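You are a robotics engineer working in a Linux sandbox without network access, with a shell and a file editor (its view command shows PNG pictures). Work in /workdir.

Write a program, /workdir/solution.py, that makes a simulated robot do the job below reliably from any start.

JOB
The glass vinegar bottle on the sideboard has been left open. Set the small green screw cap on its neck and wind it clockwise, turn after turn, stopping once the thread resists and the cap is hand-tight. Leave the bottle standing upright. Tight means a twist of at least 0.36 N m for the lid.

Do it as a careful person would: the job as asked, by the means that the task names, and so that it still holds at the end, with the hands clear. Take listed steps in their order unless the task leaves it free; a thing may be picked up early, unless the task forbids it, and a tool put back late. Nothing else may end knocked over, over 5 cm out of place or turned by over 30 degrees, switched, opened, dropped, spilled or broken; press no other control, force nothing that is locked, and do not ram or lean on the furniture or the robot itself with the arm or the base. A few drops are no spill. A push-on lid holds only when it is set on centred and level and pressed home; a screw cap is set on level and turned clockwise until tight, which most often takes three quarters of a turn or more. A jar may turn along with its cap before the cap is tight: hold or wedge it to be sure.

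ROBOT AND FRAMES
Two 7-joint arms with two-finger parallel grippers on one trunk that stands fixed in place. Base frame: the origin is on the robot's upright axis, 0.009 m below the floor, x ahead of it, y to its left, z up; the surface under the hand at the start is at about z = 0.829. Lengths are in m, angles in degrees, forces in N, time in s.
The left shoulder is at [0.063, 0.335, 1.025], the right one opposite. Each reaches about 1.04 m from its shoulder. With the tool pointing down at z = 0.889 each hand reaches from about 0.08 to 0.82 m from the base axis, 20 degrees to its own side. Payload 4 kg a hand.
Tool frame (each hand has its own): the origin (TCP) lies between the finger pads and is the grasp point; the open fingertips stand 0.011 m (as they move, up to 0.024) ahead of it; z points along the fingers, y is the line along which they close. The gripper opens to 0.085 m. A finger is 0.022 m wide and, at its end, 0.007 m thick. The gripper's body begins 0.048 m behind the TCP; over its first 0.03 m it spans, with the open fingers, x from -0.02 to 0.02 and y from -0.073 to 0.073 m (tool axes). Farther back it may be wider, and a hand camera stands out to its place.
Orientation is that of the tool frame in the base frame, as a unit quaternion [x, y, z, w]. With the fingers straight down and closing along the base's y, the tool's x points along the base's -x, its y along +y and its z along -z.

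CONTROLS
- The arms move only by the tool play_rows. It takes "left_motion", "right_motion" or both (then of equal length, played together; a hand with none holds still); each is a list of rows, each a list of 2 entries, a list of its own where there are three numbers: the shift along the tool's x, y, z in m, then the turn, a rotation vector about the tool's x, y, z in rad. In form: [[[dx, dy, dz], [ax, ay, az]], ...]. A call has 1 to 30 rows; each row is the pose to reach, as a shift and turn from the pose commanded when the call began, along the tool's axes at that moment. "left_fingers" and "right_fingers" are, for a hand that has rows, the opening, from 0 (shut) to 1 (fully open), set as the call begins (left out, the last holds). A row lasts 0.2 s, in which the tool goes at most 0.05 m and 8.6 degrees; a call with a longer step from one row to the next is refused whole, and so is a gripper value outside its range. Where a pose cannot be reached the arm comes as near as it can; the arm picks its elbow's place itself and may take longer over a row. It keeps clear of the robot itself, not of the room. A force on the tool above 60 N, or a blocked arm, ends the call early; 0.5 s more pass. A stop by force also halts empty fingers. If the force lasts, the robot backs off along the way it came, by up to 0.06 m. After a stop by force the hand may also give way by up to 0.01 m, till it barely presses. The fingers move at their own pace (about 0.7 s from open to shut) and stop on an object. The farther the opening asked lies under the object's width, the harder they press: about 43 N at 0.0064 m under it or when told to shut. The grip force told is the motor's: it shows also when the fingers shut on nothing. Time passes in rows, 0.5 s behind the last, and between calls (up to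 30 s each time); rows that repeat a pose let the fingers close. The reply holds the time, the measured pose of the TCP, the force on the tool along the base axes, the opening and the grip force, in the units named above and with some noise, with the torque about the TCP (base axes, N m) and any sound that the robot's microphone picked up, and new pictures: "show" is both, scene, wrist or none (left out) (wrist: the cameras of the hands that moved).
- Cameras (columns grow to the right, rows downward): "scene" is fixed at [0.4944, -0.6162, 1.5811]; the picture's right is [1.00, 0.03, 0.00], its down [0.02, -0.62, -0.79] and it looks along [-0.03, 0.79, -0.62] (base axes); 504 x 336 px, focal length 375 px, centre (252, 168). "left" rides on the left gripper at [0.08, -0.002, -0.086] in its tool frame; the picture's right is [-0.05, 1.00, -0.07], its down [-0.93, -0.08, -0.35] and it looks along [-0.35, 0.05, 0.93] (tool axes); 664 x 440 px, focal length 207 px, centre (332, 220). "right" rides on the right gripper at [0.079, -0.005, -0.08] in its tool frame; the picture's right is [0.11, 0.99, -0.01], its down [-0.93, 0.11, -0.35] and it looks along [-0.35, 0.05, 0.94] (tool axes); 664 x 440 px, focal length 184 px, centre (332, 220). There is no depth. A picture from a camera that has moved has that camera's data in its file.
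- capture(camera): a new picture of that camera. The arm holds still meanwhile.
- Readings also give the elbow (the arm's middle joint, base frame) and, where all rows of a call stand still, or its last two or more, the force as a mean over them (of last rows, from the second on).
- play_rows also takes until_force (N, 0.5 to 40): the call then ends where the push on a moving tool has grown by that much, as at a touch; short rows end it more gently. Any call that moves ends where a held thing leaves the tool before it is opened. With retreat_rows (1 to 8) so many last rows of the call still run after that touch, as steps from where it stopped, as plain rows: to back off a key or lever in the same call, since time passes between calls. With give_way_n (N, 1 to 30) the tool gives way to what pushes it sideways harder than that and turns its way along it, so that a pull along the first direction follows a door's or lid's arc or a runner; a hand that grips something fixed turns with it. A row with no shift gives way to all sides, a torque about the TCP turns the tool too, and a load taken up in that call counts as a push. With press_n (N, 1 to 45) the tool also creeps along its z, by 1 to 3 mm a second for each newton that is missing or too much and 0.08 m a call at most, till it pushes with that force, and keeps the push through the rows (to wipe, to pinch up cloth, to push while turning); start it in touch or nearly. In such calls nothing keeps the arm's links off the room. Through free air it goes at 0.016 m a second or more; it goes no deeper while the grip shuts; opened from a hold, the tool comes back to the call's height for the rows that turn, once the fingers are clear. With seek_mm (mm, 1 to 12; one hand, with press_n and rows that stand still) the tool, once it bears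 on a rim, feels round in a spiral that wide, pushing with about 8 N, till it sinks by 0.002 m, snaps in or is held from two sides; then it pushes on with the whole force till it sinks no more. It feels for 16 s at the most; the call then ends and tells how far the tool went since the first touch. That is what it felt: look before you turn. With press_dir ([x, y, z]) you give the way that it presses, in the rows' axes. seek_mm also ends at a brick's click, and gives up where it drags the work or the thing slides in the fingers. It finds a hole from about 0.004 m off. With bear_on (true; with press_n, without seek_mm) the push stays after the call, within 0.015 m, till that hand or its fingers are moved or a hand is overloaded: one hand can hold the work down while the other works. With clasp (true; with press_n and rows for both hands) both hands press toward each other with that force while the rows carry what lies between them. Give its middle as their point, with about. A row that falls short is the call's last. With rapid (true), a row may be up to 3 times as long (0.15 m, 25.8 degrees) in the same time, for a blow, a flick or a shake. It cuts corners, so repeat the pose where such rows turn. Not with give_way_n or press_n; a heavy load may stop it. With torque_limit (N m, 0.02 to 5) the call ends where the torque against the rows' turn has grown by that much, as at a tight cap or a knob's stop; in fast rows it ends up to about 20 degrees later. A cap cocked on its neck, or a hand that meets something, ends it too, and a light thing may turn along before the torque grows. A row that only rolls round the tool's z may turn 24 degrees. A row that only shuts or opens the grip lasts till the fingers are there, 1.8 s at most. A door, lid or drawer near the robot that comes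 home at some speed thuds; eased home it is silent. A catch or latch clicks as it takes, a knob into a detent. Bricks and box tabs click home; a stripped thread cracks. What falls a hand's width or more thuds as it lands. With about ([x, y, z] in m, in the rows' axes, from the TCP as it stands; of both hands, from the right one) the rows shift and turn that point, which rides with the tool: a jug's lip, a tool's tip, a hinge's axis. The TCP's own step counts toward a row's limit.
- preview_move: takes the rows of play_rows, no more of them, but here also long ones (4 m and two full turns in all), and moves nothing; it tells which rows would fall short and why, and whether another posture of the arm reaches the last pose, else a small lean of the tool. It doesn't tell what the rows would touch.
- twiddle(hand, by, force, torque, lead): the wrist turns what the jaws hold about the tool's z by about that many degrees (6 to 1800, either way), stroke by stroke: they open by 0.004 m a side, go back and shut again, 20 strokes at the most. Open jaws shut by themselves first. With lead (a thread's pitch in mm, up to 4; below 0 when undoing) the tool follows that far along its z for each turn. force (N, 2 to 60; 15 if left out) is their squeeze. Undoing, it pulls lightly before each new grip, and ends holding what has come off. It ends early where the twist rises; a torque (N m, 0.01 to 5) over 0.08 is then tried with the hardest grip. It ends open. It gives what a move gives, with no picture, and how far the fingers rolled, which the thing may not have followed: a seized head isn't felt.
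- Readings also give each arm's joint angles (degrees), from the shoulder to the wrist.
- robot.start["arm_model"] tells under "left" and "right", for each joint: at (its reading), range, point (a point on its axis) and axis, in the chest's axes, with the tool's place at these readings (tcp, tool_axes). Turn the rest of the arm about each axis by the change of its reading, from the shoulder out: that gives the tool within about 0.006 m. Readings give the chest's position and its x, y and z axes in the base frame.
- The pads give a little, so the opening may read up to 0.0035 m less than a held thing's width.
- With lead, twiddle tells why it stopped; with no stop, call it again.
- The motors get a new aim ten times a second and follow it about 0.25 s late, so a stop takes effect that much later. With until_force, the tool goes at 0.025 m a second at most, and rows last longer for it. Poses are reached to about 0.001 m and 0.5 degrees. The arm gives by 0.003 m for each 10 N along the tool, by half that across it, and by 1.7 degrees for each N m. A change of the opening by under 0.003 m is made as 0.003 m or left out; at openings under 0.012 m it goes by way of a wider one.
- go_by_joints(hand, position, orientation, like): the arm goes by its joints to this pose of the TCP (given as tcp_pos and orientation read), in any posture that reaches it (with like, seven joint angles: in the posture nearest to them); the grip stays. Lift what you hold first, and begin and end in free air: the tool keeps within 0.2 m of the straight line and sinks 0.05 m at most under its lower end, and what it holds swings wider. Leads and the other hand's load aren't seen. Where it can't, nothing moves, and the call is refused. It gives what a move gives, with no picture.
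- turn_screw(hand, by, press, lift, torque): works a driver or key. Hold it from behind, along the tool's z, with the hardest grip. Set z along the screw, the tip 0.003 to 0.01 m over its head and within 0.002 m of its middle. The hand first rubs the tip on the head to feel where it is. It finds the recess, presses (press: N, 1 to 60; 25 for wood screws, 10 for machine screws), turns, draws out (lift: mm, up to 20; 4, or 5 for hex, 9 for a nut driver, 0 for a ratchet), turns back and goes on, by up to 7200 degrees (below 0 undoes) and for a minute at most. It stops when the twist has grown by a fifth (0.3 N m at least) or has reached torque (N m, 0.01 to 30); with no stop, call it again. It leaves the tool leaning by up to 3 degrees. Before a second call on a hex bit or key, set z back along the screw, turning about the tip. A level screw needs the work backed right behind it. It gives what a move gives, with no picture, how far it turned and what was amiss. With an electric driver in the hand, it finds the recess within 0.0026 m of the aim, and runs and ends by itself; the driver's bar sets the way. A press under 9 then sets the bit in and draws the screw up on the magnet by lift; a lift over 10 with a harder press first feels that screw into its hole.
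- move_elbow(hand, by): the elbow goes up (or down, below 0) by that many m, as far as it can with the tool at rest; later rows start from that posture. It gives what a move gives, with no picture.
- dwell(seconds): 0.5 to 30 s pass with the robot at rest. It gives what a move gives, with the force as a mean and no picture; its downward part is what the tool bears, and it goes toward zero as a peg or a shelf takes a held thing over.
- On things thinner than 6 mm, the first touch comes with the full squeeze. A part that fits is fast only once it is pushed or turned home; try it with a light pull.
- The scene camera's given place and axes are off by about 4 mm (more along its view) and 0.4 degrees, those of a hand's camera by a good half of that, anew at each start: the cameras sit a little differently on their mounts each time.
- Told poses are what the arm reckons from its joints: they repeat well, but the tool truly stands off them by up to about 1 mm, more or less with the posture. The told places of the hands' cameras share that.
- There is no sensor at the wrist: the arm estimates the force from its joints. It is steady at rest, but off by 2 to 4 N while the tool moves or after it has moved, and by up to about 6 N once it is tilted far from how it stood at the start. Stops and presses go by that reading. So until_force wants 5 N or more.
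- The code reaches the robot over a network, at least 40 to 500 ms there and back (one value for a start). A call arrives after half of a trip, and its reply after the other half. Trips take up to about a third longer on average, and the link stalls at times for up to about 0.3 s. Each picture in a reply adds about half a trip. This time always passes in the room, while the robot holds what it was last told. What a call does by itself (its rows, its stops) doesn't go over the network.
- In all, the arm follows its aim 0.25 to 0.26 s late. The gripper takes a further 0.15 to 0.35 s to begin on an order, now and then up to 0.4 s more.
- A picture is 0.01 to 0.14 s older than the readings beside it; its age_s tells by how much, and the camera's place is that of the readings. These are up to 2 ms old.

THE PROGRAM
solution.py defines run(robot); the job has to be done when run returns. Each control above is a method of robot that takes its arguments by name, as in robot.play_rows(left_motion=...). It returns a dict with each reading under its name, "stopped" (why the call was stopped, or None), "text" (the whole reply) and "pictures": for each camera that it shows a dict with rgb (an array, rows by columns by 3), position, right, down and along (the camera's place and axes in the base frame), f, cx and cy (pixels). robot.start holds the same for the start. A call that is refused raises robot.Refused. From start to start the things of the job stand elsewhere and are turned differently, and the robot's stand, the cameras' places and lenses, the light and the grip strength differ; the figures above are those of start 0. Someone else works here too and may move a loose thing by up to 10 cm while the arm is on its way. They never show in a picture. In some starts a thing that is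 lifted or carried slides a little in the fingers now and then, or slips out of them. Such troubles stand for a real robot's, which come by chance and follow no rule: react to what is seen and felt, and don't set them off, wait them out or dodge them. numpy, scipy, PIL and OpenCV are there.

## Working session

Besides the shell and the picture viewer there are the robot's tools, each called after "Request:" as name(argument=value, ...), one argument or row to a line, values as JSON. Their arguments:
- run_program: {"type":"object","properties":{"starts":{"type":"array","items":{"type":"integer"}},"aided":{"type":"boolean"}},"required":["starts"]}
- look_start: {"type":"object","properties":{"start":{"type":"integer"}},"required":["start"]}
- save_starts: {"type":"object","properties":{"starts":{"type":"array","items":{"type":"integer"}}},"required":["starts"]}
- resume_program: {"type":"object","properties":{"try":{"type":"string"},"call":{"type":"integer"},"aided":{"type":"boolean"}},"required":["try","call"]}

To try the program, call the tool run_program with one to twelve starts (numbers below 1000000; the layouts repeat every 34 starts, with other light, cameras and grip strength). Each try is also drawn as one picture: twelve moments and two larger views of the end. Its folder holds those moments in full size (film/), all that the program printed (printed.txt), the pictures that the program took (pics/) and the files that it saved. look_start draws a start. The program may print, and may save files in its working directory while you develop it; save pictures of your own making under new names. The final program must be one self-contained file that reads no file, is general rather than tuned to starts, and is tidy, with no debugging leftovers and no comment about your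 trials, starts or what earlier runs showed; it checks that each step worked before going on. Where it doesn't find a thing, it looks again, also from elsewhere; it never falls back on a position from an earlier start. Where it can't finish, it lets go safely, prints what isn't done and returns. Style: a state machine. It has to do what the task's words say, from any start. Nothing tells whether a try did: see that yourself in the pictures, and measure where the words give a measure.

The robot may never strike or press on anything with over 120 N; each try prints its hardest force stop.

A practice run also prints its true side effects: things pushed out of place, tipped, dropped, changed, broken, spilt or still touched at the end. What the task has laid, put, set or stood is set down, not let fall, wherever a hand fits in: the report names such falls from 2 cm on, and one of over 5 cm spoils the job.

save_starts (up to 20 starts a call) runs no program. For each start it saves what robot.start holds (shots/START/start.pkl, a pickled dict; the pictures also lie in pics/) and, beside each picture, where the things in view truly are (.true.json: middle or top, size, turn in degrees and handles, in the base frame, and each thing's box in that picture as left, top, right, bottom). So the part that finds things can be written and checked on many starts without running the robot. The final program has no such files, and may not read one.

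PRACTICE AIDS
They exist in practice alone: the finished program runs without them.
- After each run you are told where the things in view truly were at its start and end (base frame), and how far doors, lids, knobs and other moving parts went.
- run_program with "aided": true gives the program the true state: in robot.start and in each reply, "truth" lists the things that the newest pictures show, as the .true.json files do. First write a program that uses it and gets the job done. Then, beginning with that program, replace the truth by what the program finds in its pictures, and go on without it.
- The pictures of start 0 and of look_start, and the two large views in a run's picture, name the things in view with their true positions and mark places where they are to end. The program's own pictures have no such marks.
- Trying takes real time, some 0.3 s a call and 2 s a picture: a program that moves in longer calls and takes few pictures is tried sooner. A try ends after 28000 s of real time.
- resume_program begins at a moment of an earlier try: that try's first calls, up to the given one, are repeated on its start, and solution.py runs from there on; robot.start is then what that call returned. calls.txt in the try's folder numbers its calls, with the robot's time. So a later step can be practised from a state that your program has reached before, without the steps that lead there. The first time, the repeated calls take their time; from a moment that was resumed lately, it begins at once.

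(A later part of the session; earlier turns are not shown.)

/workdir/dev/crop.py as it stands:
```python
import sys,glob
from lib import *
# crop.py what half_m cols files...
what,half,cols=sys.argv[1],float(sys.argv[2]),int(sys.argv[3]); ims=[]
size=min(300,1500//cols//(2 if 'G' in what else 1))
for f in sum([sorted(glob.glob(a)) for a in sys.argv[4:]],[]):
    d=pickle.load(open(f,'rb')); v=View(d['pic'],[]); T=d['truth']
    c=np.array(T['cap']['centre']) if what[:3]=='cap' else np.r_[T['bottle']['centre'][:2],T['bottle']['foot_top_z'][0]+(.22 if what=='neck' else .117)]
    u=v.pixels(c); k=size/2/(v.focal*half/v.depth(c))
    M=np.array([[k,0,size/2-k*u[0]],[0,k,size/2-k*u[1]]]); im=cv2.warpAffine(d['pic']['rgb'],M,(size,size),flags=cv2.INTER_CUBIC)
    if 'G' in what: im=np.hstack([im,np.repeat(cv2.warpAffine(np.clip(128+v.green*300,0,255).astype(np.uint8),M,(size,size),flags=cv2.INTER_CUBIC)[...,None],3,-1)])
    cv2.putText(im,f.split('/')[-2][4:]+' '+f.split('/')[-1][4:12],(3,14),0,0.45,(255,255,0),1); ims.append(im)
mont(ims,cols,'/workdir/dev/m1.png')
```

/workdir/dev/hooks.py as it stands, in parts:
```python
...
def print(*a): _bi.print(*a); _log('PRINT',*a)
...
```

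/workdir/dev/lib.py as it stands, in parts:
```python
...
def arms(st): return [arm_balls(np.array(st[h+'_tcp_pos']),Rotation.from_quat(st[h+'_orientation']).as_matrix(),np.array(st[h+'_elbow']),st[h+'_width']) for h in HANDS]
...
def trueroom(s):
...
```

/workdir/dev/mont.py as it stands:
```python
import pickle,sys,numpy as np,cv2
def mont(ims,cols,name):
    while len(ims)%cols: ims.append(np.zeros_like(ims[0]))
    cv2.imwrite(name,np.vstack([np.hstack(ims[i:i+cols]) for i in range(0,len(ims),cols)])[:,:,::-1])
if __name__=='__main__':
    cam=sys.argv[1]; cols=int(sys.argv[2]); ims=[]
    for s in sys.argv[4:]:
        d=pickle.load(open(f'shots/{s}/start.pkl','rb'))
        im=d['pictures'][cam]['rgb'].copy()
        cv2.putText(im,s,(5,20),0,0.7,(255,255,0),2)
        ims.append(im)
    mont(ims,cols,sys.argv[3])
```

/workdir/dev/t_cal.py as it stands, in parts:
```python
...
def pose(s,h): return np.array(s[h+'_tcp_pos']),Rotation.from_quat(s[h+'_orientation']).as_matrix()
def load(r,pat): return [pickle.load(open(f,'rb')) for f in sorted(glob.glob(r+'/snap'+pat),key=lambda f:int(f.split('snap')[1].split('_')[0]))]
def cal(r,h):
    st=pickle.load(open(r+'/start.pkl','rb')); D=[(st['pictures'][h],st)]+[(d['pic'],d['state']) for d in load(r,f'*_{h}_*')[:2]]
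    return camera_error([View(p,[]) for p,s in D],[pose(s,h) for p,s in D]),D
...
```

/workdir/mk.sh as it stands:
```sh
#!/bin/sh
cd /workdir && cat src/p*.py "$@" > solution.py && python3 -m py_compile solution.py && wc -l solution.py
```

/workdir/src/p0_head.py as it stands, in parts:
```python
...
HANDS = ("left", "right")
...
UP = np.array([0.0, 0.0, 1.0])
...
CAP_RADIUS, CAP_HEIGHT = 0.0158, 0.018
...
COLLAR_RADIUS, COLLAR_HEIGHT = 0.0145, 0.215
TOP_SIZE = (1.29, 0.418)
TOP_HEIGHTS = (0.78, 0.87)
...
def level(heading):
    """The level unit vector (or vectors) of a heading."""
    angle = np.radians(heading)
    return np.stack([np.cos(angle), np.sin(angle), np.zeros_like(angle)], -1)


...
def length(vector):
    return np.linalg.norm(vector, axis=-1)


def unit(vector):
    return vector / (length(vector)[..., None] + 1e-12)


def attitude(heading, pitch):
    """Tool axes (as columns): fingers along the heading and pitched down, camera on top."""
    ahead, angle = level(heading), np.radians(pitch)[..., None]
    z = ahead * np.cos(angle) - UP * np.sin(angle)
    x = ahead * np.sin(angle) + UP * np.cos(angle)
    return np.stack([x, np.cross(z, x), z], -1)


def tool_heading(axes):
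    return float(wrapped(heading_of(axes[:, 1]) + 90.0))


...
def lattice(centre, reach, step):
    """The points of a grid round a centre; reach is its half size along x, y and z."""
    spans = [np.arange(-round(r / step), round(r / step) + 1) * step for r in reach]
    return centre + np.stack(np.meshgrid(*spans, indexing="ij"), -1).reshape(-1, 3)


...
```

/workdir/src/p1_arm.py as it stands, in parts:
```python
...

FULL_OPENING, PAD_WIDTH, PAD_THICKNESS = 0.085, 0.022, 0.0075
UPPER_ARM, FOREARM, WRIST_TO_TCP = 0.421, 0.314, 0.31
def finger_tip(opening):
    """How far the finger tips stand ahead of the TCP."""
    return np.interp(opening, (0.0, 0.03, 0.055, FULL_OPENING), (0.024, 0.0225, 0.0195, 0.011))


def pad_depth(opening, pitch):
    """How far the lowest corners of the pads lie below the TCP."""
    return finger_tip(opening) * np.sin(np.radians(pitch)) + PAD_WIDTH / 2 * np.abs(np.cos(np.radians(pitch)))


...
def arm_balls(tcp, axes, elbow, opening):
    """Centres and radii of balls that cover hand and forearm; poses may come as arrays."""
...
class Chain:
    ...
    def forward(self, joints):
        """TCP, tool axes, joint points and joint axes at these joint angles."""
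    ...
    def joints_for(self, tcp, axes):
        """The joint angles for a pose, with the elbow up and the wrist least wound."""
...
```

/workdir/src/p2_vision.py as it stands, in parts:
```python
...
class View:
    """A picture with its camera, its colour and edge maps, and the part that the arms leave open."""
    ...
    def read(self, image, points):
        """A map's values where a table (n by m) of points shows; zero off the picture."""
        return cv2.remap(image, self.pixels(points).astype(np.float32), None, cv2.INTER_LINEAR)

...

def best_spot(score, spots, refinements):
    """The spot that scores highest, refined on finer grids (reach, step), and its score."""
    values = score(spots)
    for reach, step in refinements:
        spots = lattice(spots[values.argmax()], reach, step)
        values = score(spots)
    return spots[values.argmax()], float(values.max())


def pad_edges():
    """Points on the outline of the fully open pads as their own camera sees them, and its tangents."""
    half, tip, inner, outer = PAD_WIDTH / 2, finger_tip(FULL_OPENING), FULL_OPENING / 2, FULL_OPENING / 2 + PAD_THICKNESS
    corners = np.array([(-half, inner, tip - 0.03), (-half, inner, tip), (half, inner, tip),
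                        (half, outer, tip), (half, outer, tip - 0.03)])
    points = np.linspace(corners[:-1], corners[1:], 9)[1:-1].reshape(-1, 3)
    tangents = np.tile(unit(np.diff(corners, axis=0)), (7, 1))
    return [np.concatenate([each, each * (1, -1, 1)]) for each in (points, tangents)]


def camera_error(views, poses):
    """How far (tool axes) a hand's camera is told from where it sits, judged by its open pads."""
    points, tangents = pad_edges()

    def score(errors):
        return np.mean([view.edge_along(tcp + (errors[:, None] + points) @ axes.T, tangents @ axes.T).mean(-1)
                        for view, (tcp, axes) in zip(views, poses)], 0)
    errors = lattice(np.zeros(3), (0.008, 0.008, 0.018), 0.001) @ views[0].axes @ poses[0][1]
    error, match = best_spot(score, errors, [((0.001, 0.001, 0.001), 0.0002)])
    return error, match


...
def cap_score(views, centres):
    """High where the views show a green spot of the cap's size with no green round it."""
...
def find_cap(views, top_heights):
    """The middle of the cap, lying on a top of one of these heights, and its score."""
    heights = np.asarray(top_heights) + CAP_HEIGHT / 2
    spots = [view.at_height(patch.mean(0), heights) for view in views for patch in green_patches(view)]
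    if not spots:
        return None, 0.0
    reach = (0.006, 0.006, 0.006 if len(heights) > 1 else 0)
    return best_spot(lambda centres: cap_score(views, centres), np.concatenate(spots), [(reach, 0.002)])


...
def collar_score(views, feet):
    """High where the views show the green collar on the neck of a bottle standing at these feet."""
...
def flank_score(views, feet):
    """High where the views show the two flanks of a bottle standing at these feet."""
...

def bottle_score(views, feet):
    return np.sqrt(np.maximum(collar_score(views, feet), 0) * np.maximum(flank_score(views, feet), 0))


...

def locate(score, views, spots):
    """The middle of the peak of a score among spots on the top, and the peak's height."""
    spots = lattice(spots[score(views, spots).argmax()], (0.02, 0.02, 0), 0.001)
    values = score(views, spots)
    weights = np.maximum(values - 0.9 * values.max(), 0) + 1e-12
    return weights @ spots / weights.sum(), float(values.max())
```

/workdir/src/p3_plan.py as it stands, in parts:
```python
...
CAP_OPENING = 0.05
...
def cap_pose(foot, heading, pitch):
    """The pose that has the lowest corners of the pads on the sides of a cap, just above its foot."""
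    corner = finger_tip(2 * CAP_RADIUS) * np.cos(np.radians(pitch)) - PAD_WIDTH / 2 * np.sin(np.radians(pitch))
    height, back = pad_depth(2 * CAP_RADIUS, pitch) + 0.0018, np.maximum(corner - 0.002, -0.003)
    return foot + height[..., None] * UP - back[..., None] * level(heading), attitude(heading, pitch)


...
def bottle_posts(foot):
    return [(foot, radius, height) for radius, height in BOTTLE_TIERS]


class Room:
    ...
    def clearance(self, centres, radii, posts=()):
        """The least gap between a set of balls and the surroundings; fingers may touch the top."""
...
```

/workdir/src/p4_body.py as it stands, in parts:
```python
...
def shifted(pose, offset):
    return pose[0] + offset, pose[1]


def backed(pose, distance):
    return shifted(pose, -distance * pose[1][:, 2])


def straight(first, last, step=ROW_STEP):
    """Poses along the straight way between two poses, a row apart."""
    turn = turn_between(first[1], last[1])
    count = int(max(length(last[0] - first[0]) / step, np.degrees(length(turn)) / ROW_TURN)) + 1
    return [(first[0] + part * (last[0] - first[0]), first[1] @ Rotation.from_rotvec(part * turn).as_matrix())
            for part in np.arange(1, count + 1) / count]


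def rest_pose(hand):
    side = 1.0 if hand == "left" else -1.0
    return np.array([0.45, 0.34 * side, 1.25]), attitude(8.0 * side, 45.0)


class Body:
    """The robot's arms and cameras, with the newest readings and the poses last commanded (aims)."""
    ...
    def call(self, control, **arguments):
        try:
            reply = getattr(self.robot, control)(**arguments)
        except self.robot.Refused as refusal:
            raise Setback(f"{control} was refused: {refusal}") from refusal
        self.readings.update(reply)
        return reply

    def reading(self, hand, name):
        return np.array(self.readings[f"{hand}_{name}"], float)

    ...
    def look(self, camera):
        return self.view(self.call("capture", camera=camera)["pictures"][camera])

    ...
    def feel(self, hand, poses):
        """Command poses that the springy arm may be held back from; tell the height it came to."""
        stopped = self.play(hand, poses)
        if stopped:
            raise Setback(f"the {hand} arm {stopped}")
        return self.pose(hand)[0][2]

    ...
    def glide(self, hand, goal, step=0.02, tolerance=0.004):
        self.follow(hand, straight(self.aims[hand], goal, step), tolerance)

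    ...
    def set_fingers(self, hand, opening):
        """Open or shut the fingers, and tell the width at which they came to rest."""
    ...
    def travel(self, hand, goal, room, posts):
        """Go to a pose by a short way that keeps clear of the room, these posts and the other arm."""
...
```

View /workdir/dev/m1.png

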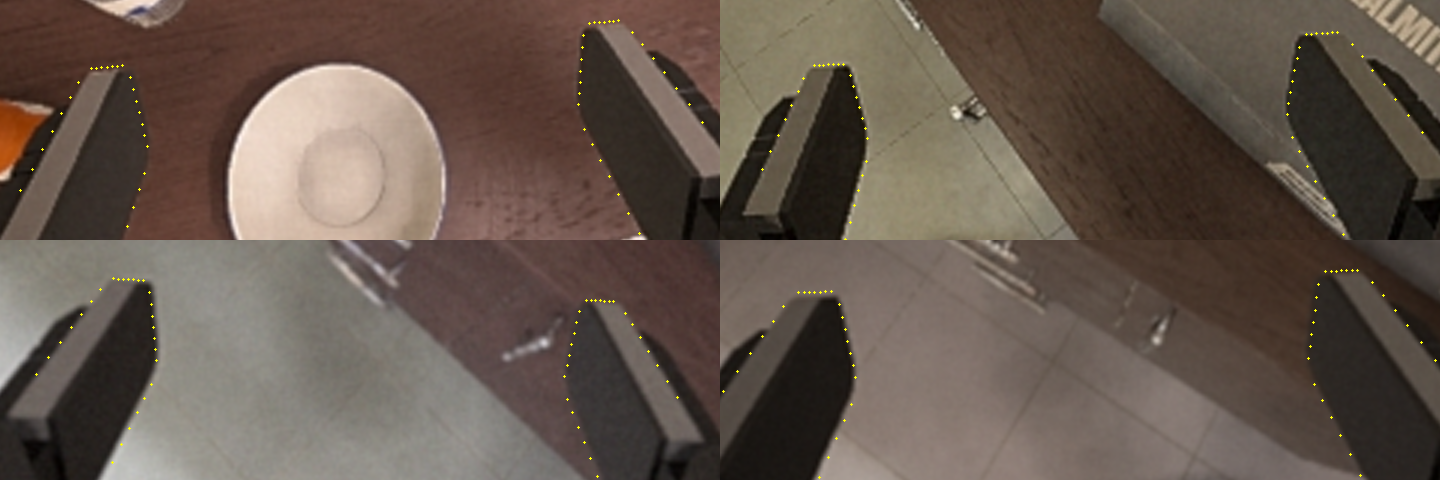

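```bash
cd /workdir && python3 - <<'E'
p='src/p2_vision.py'; s=open(p).read()
i=s.index('def best_spot'); j=s.index('def pad_edges')
s=s[:i]+'''def peak(score, spots, reach, step):
    """The middle of a score's highest peak among spots, taken on a finer grid, and its height."""
    spots = lattice(spots[score(spots).argmax()], reach, step)
    values = score(spots)
    weights = np.maximum(values - 0.9 * values.max(), 0) + 1e-12
    return weights @ spots / weights.sum(), float(values.max())


'''+s[j:]
s=s.replace('''    error, match = best_spot(score, errors, [((0.001, 0.001, 0.001), 0.0002)])
    return error, match''','''    return peak(score, errors, (0.003, 0.002, 0.005), 0.0004)''')
s=s.replace("return best_spot(lambda centres: cap_score(views, centres), np.concatenate(spots), [(reach, 0.002)])","return peak(lambda centres: cap_score(views, centres), np.concatenate(spots), reach, 0.002)").replace("reach = (0.006, 0.006, 0.006 if","reach = (0.014, 0.014, 0.014 if")
i=s.index('def locate')
s=s[:i]+'''def locate(score, views, spots):
    """The foot of a thing among spots on the top, and its score."""
    return peak(lambda feet: score(views, feet), spots, (0.02, 0.02, 0), 0.001)
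'''
s=s.replace('''def bottle_score(views, feet):
    return np.sqrt(np.maximum(collar_score(views, feet), 0) * np.maximum(flank_score(views, feet), 0))
''','''def open_bottle_score(views, feet):
    return np.sqrt(np.maximum(collar_score(views, feet), 0) * np.maximum(flank_score(views, feet), 0))


def capped_bottle_score(views, feet):
    return np.sqrt(np.maximum(cap_score(views, feet + CAPPED_HEIGHT * UP), 0) * np.maximum(flank_score(views, feet), 0))
''')
open(p,'w').write(s)
p='src/p0_head.py'; s=open(p).read()
s=s.replace("TOP_SIZE =","CAPPED_HEIGHT = 0.229\nTOP_SIZE =")
open(p,'w').write(s)
E
sed -i 's/0.085, 0.022, 0.0075/0.085, 0.022, 0.0065/' src/p1_arm.py; cd dev; python3 t_cal.py '../runs/015_start[01]' '../runs/017*' | grep tool | sed 's/\] 0\.\(..\) .*tool/] .\1 tool/'
cat > t_bot.py <<'E'
from t_cal import *
import lib
K=[int(k) for k in sys.argv[1].split(',')]
for r in sum([sorted(glob.glob(a)) for a in sys.argv[2:]],[]):
    E={h:cal(r,h)[0][0] for h in HANDS}
    F=sorted(glob.glob(r+'/snap*.pkl'),key=lambda f:int(f.split('snap')[1].split('_')[0]))
    def V(fs):
        out=[]
        for f in fs:
            d=pickle.load(open(f,'rb')); v=View(d['pic'],arms(d['state'])); h=f.split('/')[-1].split('_')[1]; v.origin-=pose(d['state'],h)[1]@E[h]; out.append(v)
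            T=d['truth']['bottle']; v.true=np.r_[T['centre'][:2],T['foot_top_z'][0]+.0005]
        return out
    H=V([f for f in F if 'hold' in f][:3]); S=V([f for f in F if 'survey' in f]); Z=V([f for f in F if 'seat' in f][:1])
    for k in K:
        o=[]
        for v in H+S+Z:
            red,green,blue=np.moveaxis(v.shades,-1,0); v.green_line=np.minimum(cv2.morphologyEx(green-0.75*red-0.25*blue,cv2.MORPH_TOPHAT,np.ones((k,k)))/0.2,1.5)
        for n,vs in (('sv',S),('h01',H[:2]),('h12',H[1:]),('h02',H[::2]),('h1',H[1:2]),('seat',Z)):
            if not vs: continue
            t=vs[0].true; sp=lattice(t,(.15,.15,0),.003); p,s=locate(open_bottle_score,vs,sp); far=sp[length(sp-t)>.02]
            o.append('%s %.1f %.2f/%.2f'%(n,1000*length(p-t),s,open_bottle_score(vs,far).max()))
        if Z: p,s=locate(collar_score,Z,Z[0].true[None]); o.append('collar %s %.2f'%(((p-Z[0].true)*1000)[:2].round(1),s))
        print(r[12:],k,' | '.join(o))
E
python3 t_bot.py 9,15 '../runs/015_start[01]' '../runs/017*[3-7]'
```

```text
015_start0 l [-3.5  1.7 -1.3] .82 tool [-0.2  0.4  1.9]
015_start1 r [-2.9  0.3 -0.8] .78 tool [1.7 0.1 2.6]
017_start2 l [-0.2  0.9  2.8] .79 tool [1.3 0.3 1.3]
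017_start3 l [ 2.2  2.2 -5.9] .81 tool [ 2.4 -0.5  0.5]
017_start4 l [ 0.5  2.1 -1.4] .87 tool [-1.7  0.3  2.9]
017_start5 l [-0.8  2.8 -1. ] .77 tool [0.1 0.3 1.4]
017_start6 l [ 5.5  1.5 -8.7] .78 tool [ 0.3 -3.1  2. ]
017_start7 l [-3.2  1.4  1.2] .79 tool [ 0.4 -0.2  1.2]
start0 9 sv 0.4 0.52/0.15 | h01 0.9 0.43/0.11 | h12 1.0 0.28/0.10 | h02 0.5 0.41/0.10 | h1 1.9 0.25/0.12 | seat 2.2 0.18/0.11 | collar [1.  0.3] 0.39
start0 15 sv 0.4 0.55/0.16 | h01 0.9 0.47/0.15 | h12 0.7 0.45/0.22 | h02 0.4 0.59/0.28 | h1 1.9 0.29/0.16 | seat 2.5 0.21/0.15 | collar [1.  0.3] 0.51
start1 9 sv 1.6 0.64/0.18 | h01 0.7 0.42/0.11 | h12 12.6 0.36/0.26 | h02 1.1 0.52/0.20 | h1 7.4 0.14/0.11 | seat 2.2 0.29/0.12 | collar [ 1.6 -0.8] 0.42
start1 15 sv 1.5 0.68/0.21 | h01 0.8 0.45/0.11 | h12 11.9 0.44/0.35 | h02 0.9 0.64/0.30 | h1 11.8 0.20/0.12 | seat 1.9 0.33/0.13 | collar [ 1.6 -0.7] 0.57
start3 9 sv 1.3 0.48/0.17 | h01 1.6 0.38/0.12 | h12 2.9 0.14/0.11 | h02 1.3 0.45/0.14 | h1 67.9 0.12/0.11 | seat 1.2 0.23/0.14 | collar [1.1 0. ] 0.32
start3 15 sv 1.3 0.51/0.18 | h01 1.5 0.39/0.15 | h12 5.8 0.41/0.38 | h02 1.5 0.64/0.38 | h1 25.1 0.14/0.13 | seat 1.1 0.27/0.15 | collar [0.8 0. ] 0.42
start4 9 sv 2.5 0.62/0.17 | h01 0.9 0.35/0.10 | h12 0.9 0.26/0.15 | h02 1.0 0.54/0.12 | h1 150.2 0.09/0.08 | seat 25.6 0.08/0.08 | collar [ 0.4 -0.2] 0.26
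start4 15 sv 2.6 0.65/0.20 | h01 1.0 0.39/0.14 | h12 1.0 0.29/0.17 | h02 0.9 0.57/0.14 | h1 21.9 0.14/0.14 | seat 25.6 0.10/0.10 | collar [ 0.4 -0.2] 0.33
start5 9 sv 0.9 0.50/0.15 | h01 1.7 0.43/0.12 | h12 1.8 0.30/0.12 | h02 1.9 0.50/0.14 | h1 2.6 0.21/0.11 | seat 0.9 0.17/0.12 | collar [ 1.  -0.2] 0.38
start5 15 sv 1.0 0.57/0.20 | h01 1.8 0.46/0.13 | h12 1.7 0.33/0.16 | h02 1.9 0.52/0.16 | h1 2.7 0.23/0.13 | seat 0.9 0.18/0.14 | collar [ 1.  -0.3] 0.46
start6 9 sv 3.4 0.54/0.16 | h01 1.4 0.43/0.15 | h12 1.8 0.40/0.17 | h02 1.0 0.62/0.15 | h1 2.1 0.17/0.14 | seat 21.0 0.12/0.11 | collar [2.  1.7] 0.56
start6 15 sv 3.3 0.57/0.22 | h01 1.3 0.45/0.17 | h12 2.4 0.44/0.30 | h02 1.0 0.65/0.27 | h1 2.8 0.20/0.15 | seat 19.0 0.14/0.13 | collar [1.9 1.7] 0.64
start7 9 sv 1.4 0.48/0.15 | h01 0.6 0.45/0.12 | h12 0.3 0.30/0.23 | h02 0.2 0.54/0.30 | h1 1.4 0.23/0.12 | seat 25.8 0.12/0.11 | collar [ 1.6 -0.5] 0.42
start7 15 sv 1.3 0.49/0.16 | h01 0.6 0.48/0.16 | h12 0.5 0.34/0.25 | h02 0.2 0.55/0.35 | h1 1.5 0.27/0.17 | seat 24.9 0.15/0.15 | collar [ 1.6 -0.4] 0.51
```

```bash
cd /workdir && sed -i 's/    half, tip, inner, outer = PAD_WIDTH \/ 2, finger_tip(FULL_OPENING), /    half, tip, inner, outer = PAD_WIDTH \/ 2, 0.0095, /' src/p2_vision.py && cd dev && cat > t_way.py <<'E'
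from lib import *
class Fake:
    Refused=KeyError
def setup(r,snap,s):
    f=Fake(); f.start=pickle.load(open(r+'/start.pkl','rb')); b=Body(f); b.readings.update(pickle.load(open(glob.glob(r+'/'+snap)[0],'rb'))['state'])
    R,P,_=trueroom(s); return b,R,P
def setj(b,h,q):
    t,a,p,_=b.chains[h].forward(np.array(q,float)); b.readings.update({h+'_joint angles':list(q),h+'_tcp_pos':t,h+'_orientation':Rotation.from_matrix(a).as_quat(),h+'_elbow':p[3]})
def swing(b,h,q):
    q0=b.reading(h,'joint angles'); T=np.array([b.chains[h].forward(x)[0] for x in np.linspace(q0,q,30)]); d=unit(T[-1]-T[0]); o=T-T[0]
    print(q0.round(),q.round(),T[-1].round(3),'dev %.3f sink %.3f'%(length(o-np.outer(o@d,d)).max(),min(T[0,2],T[-1,2])-T[:,2].min())); setj(b,h,q)
Body.swing=swing
if __name__=='__main__':
  b,R,P=setup('../runs/017_start2','snap08*',2); setj(b,'left',[23, 58, 2, 68, 101, -27, -82])
  b.travel('left',cap_pose(P['bottle']+.303*UP-.05*level(0.),0.,np.float64(37)),R,bottle_posts(P['bottle']))
E
python3 t_way.py; sed -n 26,30p ../runs/017_start2/calls.txt; tail -8 ../runs/017_start2/log.txt | cut -c1-170
```

```text
[ 23.  58.   2.  68. 101. -27. -82.] [ 41.  31.   0.  59.  41.  53. -55.] [ 0.704 -0.021  1.201] dev 0.118 sink 0.000
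[ 41.  31.   0.  59.  41.  53. -55.] [ 35.  44.   0.  45.  37.  49. -49.] [ 0.804 -0.021  1.141] dev 0.004 sink 0.000
26 62.8 s play_rows
27 64.3 s play_rows
  #26 t63 R 1 {'right_fingers': 1.0} [0.4502, -0.3404, 1.2499] hd -7.7 p 44.8 w 85.3 F [2.5, -0.5, 1.9] elb 5 sp 23 [6, -19, 0, 101, 12, 55, -17]
  cpu 0.3
PRINT HOLD_BOTTLE: go_by_joints was refused: it found no way there; nothing moved
STATE recover #27
  #28 t64 L 3  [0.7664, -0.1051, 0.9185] hd -55.2 p 37.0 w 31.3 F [2.3, -2.9, -0.7] elb 11 sp 111 [25, 54, 6, 67, 105, -30, -90]
  cpu 0.3
PRINT RECOVER: go_by_joints was refused: it found no way there; nothing moved
END {'bottle': ([0.863, -0.021, 0.93], 0, 95.0), 'cap': ([0.77, -0.11, 0.903], 0, 42.0)}
```

```bash
cd /workdir && cat > dev/exp7.py <<'E'

def run(robot):
    b=Body(robot); h='left'; b.call('dwell',seconds=0.5); q0=b.reading(h,'joint angles'); print(q0)
    q1=np.array([41,31,0,59,41,53,-55.])
    for q in [q1,np.array([35,44,0,45,37,49,-49.])]+[q0+t*(q1-q0) for t in (0.8,0.5,0.2)]+[q0+[0,-15,0,0,0,0,0],q0+[0,-15,0,0,-180,54,180]]:
        try: b.swing(h,q); print('ok',q.round(),b.reading(h,'joint angles'),b.readings['time_s'],b.reading(h,'width'))
        except Setback as e: print(q.round(),e); continue
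        try: b.swing(h,q0)
        except Setback as e: print('back',e)
E
./mk.sh dev/exp7.py
```

```text
1171 solution.py
```

Request:
resume_program(
  try="017_start2",
  call=26,
)

```text
start 2: the program ran to its end; ended at 70 s after 10 calls; force stops 0; side effects: pantry vinegar bottle/cap is still touched; picture: runs/018_start2/film.png
truly, at the start (base frame, m): condiment bottle middle [0.863, -0.021, 0.93], turned 95.0 degrees; box lid middle [0.579, -0.313, 0.921], turned -160.0 degrees; shoe box middle [0.579, -0.313, 0.874], turned -160.0 degrees
truly, at the end (base frame, m): condiment bottle middle [0.863, -0.021, 0.93], turned 95.0 degrees; lid middle [0.77, -0.11, 0.863], turned 42.0 degrees; top sideboard drawer middle [0.799, -0.005, 0.64], slid to 0.0 (shut 0.0, open 0.308); shoe box middle [0.579, -0.313, 0.874], turned -160.0 degrees; box lid middle [0.579, -0.313, 0.921], turned -160.0 degrees; cereal bowl middle [0.939, 0.223, 0.848], turned 25.0 degrees
truly, parts that move: top sideboard drawer slides from 0 (shut) to 308 (open) mm: 0 at the start, 0 to 0 on the way, 0 at the end; middle sideboard drawer slides from 0 (shut) to 308 (open) mm: 0 at the start, 0 to 0 on the way, 0 at the end
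[ 23.2  57.8   2.   67.9 100.8 -27.4 -82.1]
[ 41.  31.   0.  59.  41.  53. -55.] go_by_joints was refused: it found no way there; nothing moved
[ 35.  44.   0.  45.  37.  49. -49.] go_by_joints was refused: it found no way there; nothing moved
[ 37.  36.   0.  61.  53.  37. -60.] go_by_joints was refused: it found no way there; nothing moved
[ 32.  44.   1.  63.  71.  13. -69.] go_by_joints was refused: it found no way there; nothing moved
ok [ 27.  52.   2.  66.  89. -11. -77.] [ 26.3  52.4   0.6  66.1  90.3 -10.9 -77.4] 65.7 0.0313
ok [ 23.  43.   2.  68. 101. -27. -82.] [ 24.6  42.7   4.7  67.9  99.5 -28.7 -82.3] 68.8 0.0313
[ 23.  43.   2.  68. -79.  27.  98.] go_by_joints was refused: it found no way there; nothing moved
```

```bash
cd /workdir/dev && python3 - <<'E'
from t_way import *
b,R,P=setup('../runs/017_start2','snap08*',2); c=b.chains['left']
for q0,q1 in (([23.2,57.8,2,67.9,100.8,-27.4,-82.1],[41,31,0,59,41,53,-55.]),):
  for t in np.linspace(0,1,11):
    p,a,pts,_=c.forward(np.array(q0)+t*(np.array(q1)-q0)); print('%.1f'%t,p.round(3),'hd %.0f pitch %.0f roll %.0f'%(tool_heading(a),-np.degrees(np.arcsin(a[2,2])),np.degrees(np.arcsin(a[2,1]))),'gap %.3f'%R.clearance(*arm_balls(p,a,pts[3],.03),bottle_posts(P['bottle'])))
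E
grep -hE "^  #.* [LR] 0 " ../runs/017_start[357]/log.txt | sed 's/.*t[0-9]* \([LR]\) 0 .* w \([0-9.]*\) .*sp -\?[0-9]* /\1 \2 /' | grep -E " 3[01]\."
```

```text
0.0 [ 0.767 -0.105  0.879] hd -55 pitch 37 roll -0 gap 0.036
0.1 [ 0.8   -0.109  0.933] hd -49 pitch 32 roll -4 gap 0.017
0.2 [ 0.823 -0.106  0.985] hd -41 pitch 28 roll -7 gap 0.019
0.3 [ 0.837 -0.098  1.035] hd -34 pitch 25 roll -8 gap 0.012
0.4 [ 0.842 -0.086  1.078] hd -27 pitch 22 roll -8 gap 0.027
0.5 [ 0.839 -0.072  1.116] hd -21 pitch 21 roll -7 gap 0.052
0.6 [ 0.827 -0.057  1.145] hd -15 pitch 22 roll -6 gap 0.079
0.7 [ 0.808 -0.043  1.168] hd -10 pitch 24 roll -4 gap 0.102
0.8 [ 0.781 -0.032  1.183] hd -6 pitch 27 roll -3 gap 0.124
0.9 [ 0.747 -0.024  1.193] hd -2 pitch 32 roll -1 gap 0.149
1.0 [ 0.707 -0.019  1.199] hd -0 pitch 37 roll -0 gap 0.178
L 31.3 [24, 43, 2, 48, 38, 50, -53]
L 31.3 [19, 17, -2, 87, -4, 32, 7]
L 31.3 [11, 30, 0, 67, 1, 38, -2]
L 31.3 [24, 44, 2, 46, 38, 51, -52]
L 31.4 [27, 37, 0, 73, 2, 36, -3]
L 31.4 [23, 40, 1, 41, 19, 69, -34]
L 31.2 [30, 18, 2, 76, 23, 60, -45]
```

```bash
cd /workdir && cat > dev/exp7.py <<'E'

def cap_pose(foot, heading, pitch):
    slope = np.radians(90 - np.abs(90 - pitch))
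    corner = finger_tip(2 * CAP_RADIUS) * np.cos(slope) - PAD_WIDTH / 2 * np.sin(slope)
    height, back = pad_depth(2 * CAP_RADIUS, pitch) + 0.0018, np.sign(90 - pitch) * np.maximum(corner - 0.002, -0.003)
    return foot + height[..., None] * UP - back[..., None] * level(heading), attitude(heading, pitch)
class J: statename='tip'
def _run(robot):
    _JOB[0]=J; b=Body(robot); h='right'; foot=np.array([0.539,-0.19,0.8295]); hd=-70.; F=np.float64
    b.swing('left',b.chains['left'].joints_for(*rest_pose('left')))
    b.set_fingers(h,CAP_OPENING)
    b.swing(h,b.chains[h].joints_for(*shifted(cap_pose(foot,hd,F(80)),0.08*UP)))
    for i in range(4):
        b.glide(h,shifted(cap_pose(foot,hd,F(55)),0.035*UP)); b.look(h)
        b.glide(h,shifted(backed(cap_pose(foot,hd,F(37)),0.05),0.04*UP)); b.look(h)
        foot=np.r_[_T['cap']['centre'][:2],foot[2]]
        side=i%2; c0=foot+(CAP_RADIUS if side else .009)*UP; c1=foot+(.009 if side else CAP_RADIUS)*UP
        tcp,ax=cap_pose(foot,hd,F(35 if side else 125)); off=(foot+.009*UP-tcp)@ax
        def at(c,p): R=attitude(hd,F(p)); t=c-R@off; t[2]=max(t[2],foot[2]+pad_depth(2*CAP_RADIUS,p)+.001); return t,R
        b.glide(h,shifted(at(c0,125),0.03*UP)); b.glide(h,at(c0,125),step=.006,tolerance=.0015); b.set_fingers(h,0.)
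        b.glide(h,shifted(at(c0,125),0.015*UP)); b.glide(h,shifted(at(c1,35),0.015*UP)); b.feel(h,straight(b.aims[h],at(c1,35),.004)); b.set_fingers(h,CAP_OPENING)
    b.look(h)
E
./mk.sh dev/hooks.py dev/exp7.py
```

```text
1258 solution.py
```

Request:
run_program(
  starts=[0],
  aided=true,
)

```text
start 0: the program ran to its end; ended at 99 s after 48 calls; force stops 0; side effects: the hand isn't clear of pantry vinegar bottle/cap; picture: runs/019_start0/film.png
truly, at the start (base frame, m): condiment bottle middle [0.708, 0.194, 0.946], turned 53.0 degrees; lid middle [0.607, 0.29, 1.039], turned 95.0 degrees; cereal bowl middle [0.432, 0.165, 0.863], turned 131.0 degrees; small spray bottle trigger middle [0.521, 0.447, 1.01], turned to -0.0 degrees (shut 0.0, open 20.0); lid middle [0.539, -0.19, 0.838], turned 90.0 degrees; water bottle middle [0.607, 0.29, 0.936], turned 95.0 degrees; small spray bottle middle [0.515, 0.417, 0.942], turned -100.0 degrees
truly, at the end (base frame, m): condiment bottle middle [0.708, 0.194, 0.946], turned 53.0 degrees; lid middle [0.532, -0.165, 0.845], turned -160.0 degrees; top sideboard drawer middle [0.48, -0.1, 0.656], slid to 0.0 (shut 0.0, open 0.308); lid middle [0.607, 0.29, 1.039], turned 95.0 degrees; small spray bottle trigger middle [0.521, 0.447, 1.01], turned to -0.0 degrees (shut 0.0, open 20.0); cereal bowl middle [0.432, 0.165, 0.863], turned 131.0 degrees; small spray bottle middle [0.515, 0.417, 0.942], turned -100.0 degrees; water bottle middle [0.607, 0.29, 0.936], turned 95.0 degrees; shoe box middle [0.536, -0.547, 0.89], turned -48.0 degrees; box lid middle [0.536, -0.547, 0.936], turned -48.0 degrees
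truly, parts that move: small spray bottle trigger turns from 0 (shut) to 20 (open) degrees: -0 at the start, -0 to -0 on the way, -0 at the end; top sideboard drawer slides from 0 (shut) to 308 (open) mm: 0 at the start, 0 to 0 on the way, 0 at the end; middle sideboard drawer slides from 0 (shut) to 308 (open) mm: 0 at the start, 0 to 0 on the way, 0 at the end
```

```bash
cd /workdir && grep -E "snap|fingers" runs/019_start0/log.txt | cut -c1-170; cd dev; python3 crop.py cap 0.03 6 '../runs/019_start0/snap0[2-7]*'
```

```text
  #2 t11 R 1 {'right_fingers': 0.59} [0.3532, -0.1296, 1.1732] hd -179.9 p 90.0 w 50.4 F [-0.2, 0.0, -0.1] elb 6 sp 22 [33, 6, -1, 77, 0, 97, 146]
  #5 snap00_right_tip.pkl [0.539, -0.19, 0.838] tilt 0 yaw 90.0
  #7 snap01_right_tip.pkl [0.539, -0.19, 0.838] tilt 0 yaw 90.0
  #10 t35 R 1 {'right_fingers': 0.0} [0.5395, -0.1914, 0.8561] hd -70.2 p 55.0 w 31.1 F [-1.0, -0.5, -0.6] elb 61 sp 80 [-13, 48, -18, 85, -22, 63, -58]
  #14 t42 R 1 {'right_fingers': 0.59} [0.5329, -0.1739, 0.8522] hd -70.2 p 35.0 w 50.0 F [-1.8, -1.4, 0.4] elb 76 sp 59 [59, 57, 24, 84, 33, 69, -131]
  #16 snap02_right_tip.pkl [0.537, -0.159, 0.838] tilt 180 yaw -75.0
  #18 snap03_right_tip.pkl [0.537, -0.159, 0.838] tilt 180 yaw -75.0
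  #21 t54 R 1 {'right_fingers': 0.0} [0.542, -0.1725, 0.8554] hd -69.9 p 55.0 w 31.1 F [-1.3, -1.1, -2.5] elb 48 sp 81 [-9, 48, -14, 84, -26, 64, -57]
  #25 t62 R 1 {'right_fingers': 0.59} [0.5336, -0.1486, 0.8586] hd -70.1 p 34.7 w 50.0 F [-0.5, -3.1, -0.1] elb 86 sp 52 [62, 58, 28, 80, 28, 72, -127]
  #27 snap04_right_tip.pkl [0.532, -0.167, 0.845] tilt 90 yaw -160.0
  #29 snap05_right_tip.pkl [0.532, -0.167, 0.845] tilt 90 yaw -160.0
  #32 t73 R 1 {'right_fingers': 0.0} [0.5331, -0.1681, 0.856] hd -70.0 p 55.1 w 31.1 F [-1.7, 1.7, 0.2] elb 29 sp 83 [-5, 46, -8, 86, -31, 64, -53]
  #36 t80 R 1 {'right_fingers': 0.59} [0.526, -0.1505, 0.8523] hd -70.0 p 35.2 w 50.0 F [-0.9, -1.7, 0.0] elb 105 sp 55 [65, 59, 32, 82, 24, 69, -125]
  #38 snap06_right_tip.pkl [0.53, -0.159, 0.838] tilt 0 yaw 143.0
  #40 snap07_right_tip.pkl [0.53, -0.159, 0.838] tilt 0 yaw 143.0
  #43 t91 R 1 {'right_fingers': 0.0} [0.5349, -0.1724, 0.8551] hd -70.3 p 55.1 w 31.1 F [-0.1, -1.3, -1.7] elb 15 sp 83 [-3, 46, -3, 86, -34, 66, -50]
  #47 t99 R 1 {'right_fingers': 0.59} [0.5268, -0.1486, 0.8588] hd -70.1 p 34.8 w 50.4 F [-1.7, -1.8, 0.4] elb 119 sp 53 [67, 60, 37, 81, 21, 69, -122]
  #48 snap08_right_tip.pkl [0.532, -0.165, 0.845] tilt 90 yaw -160.0
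```

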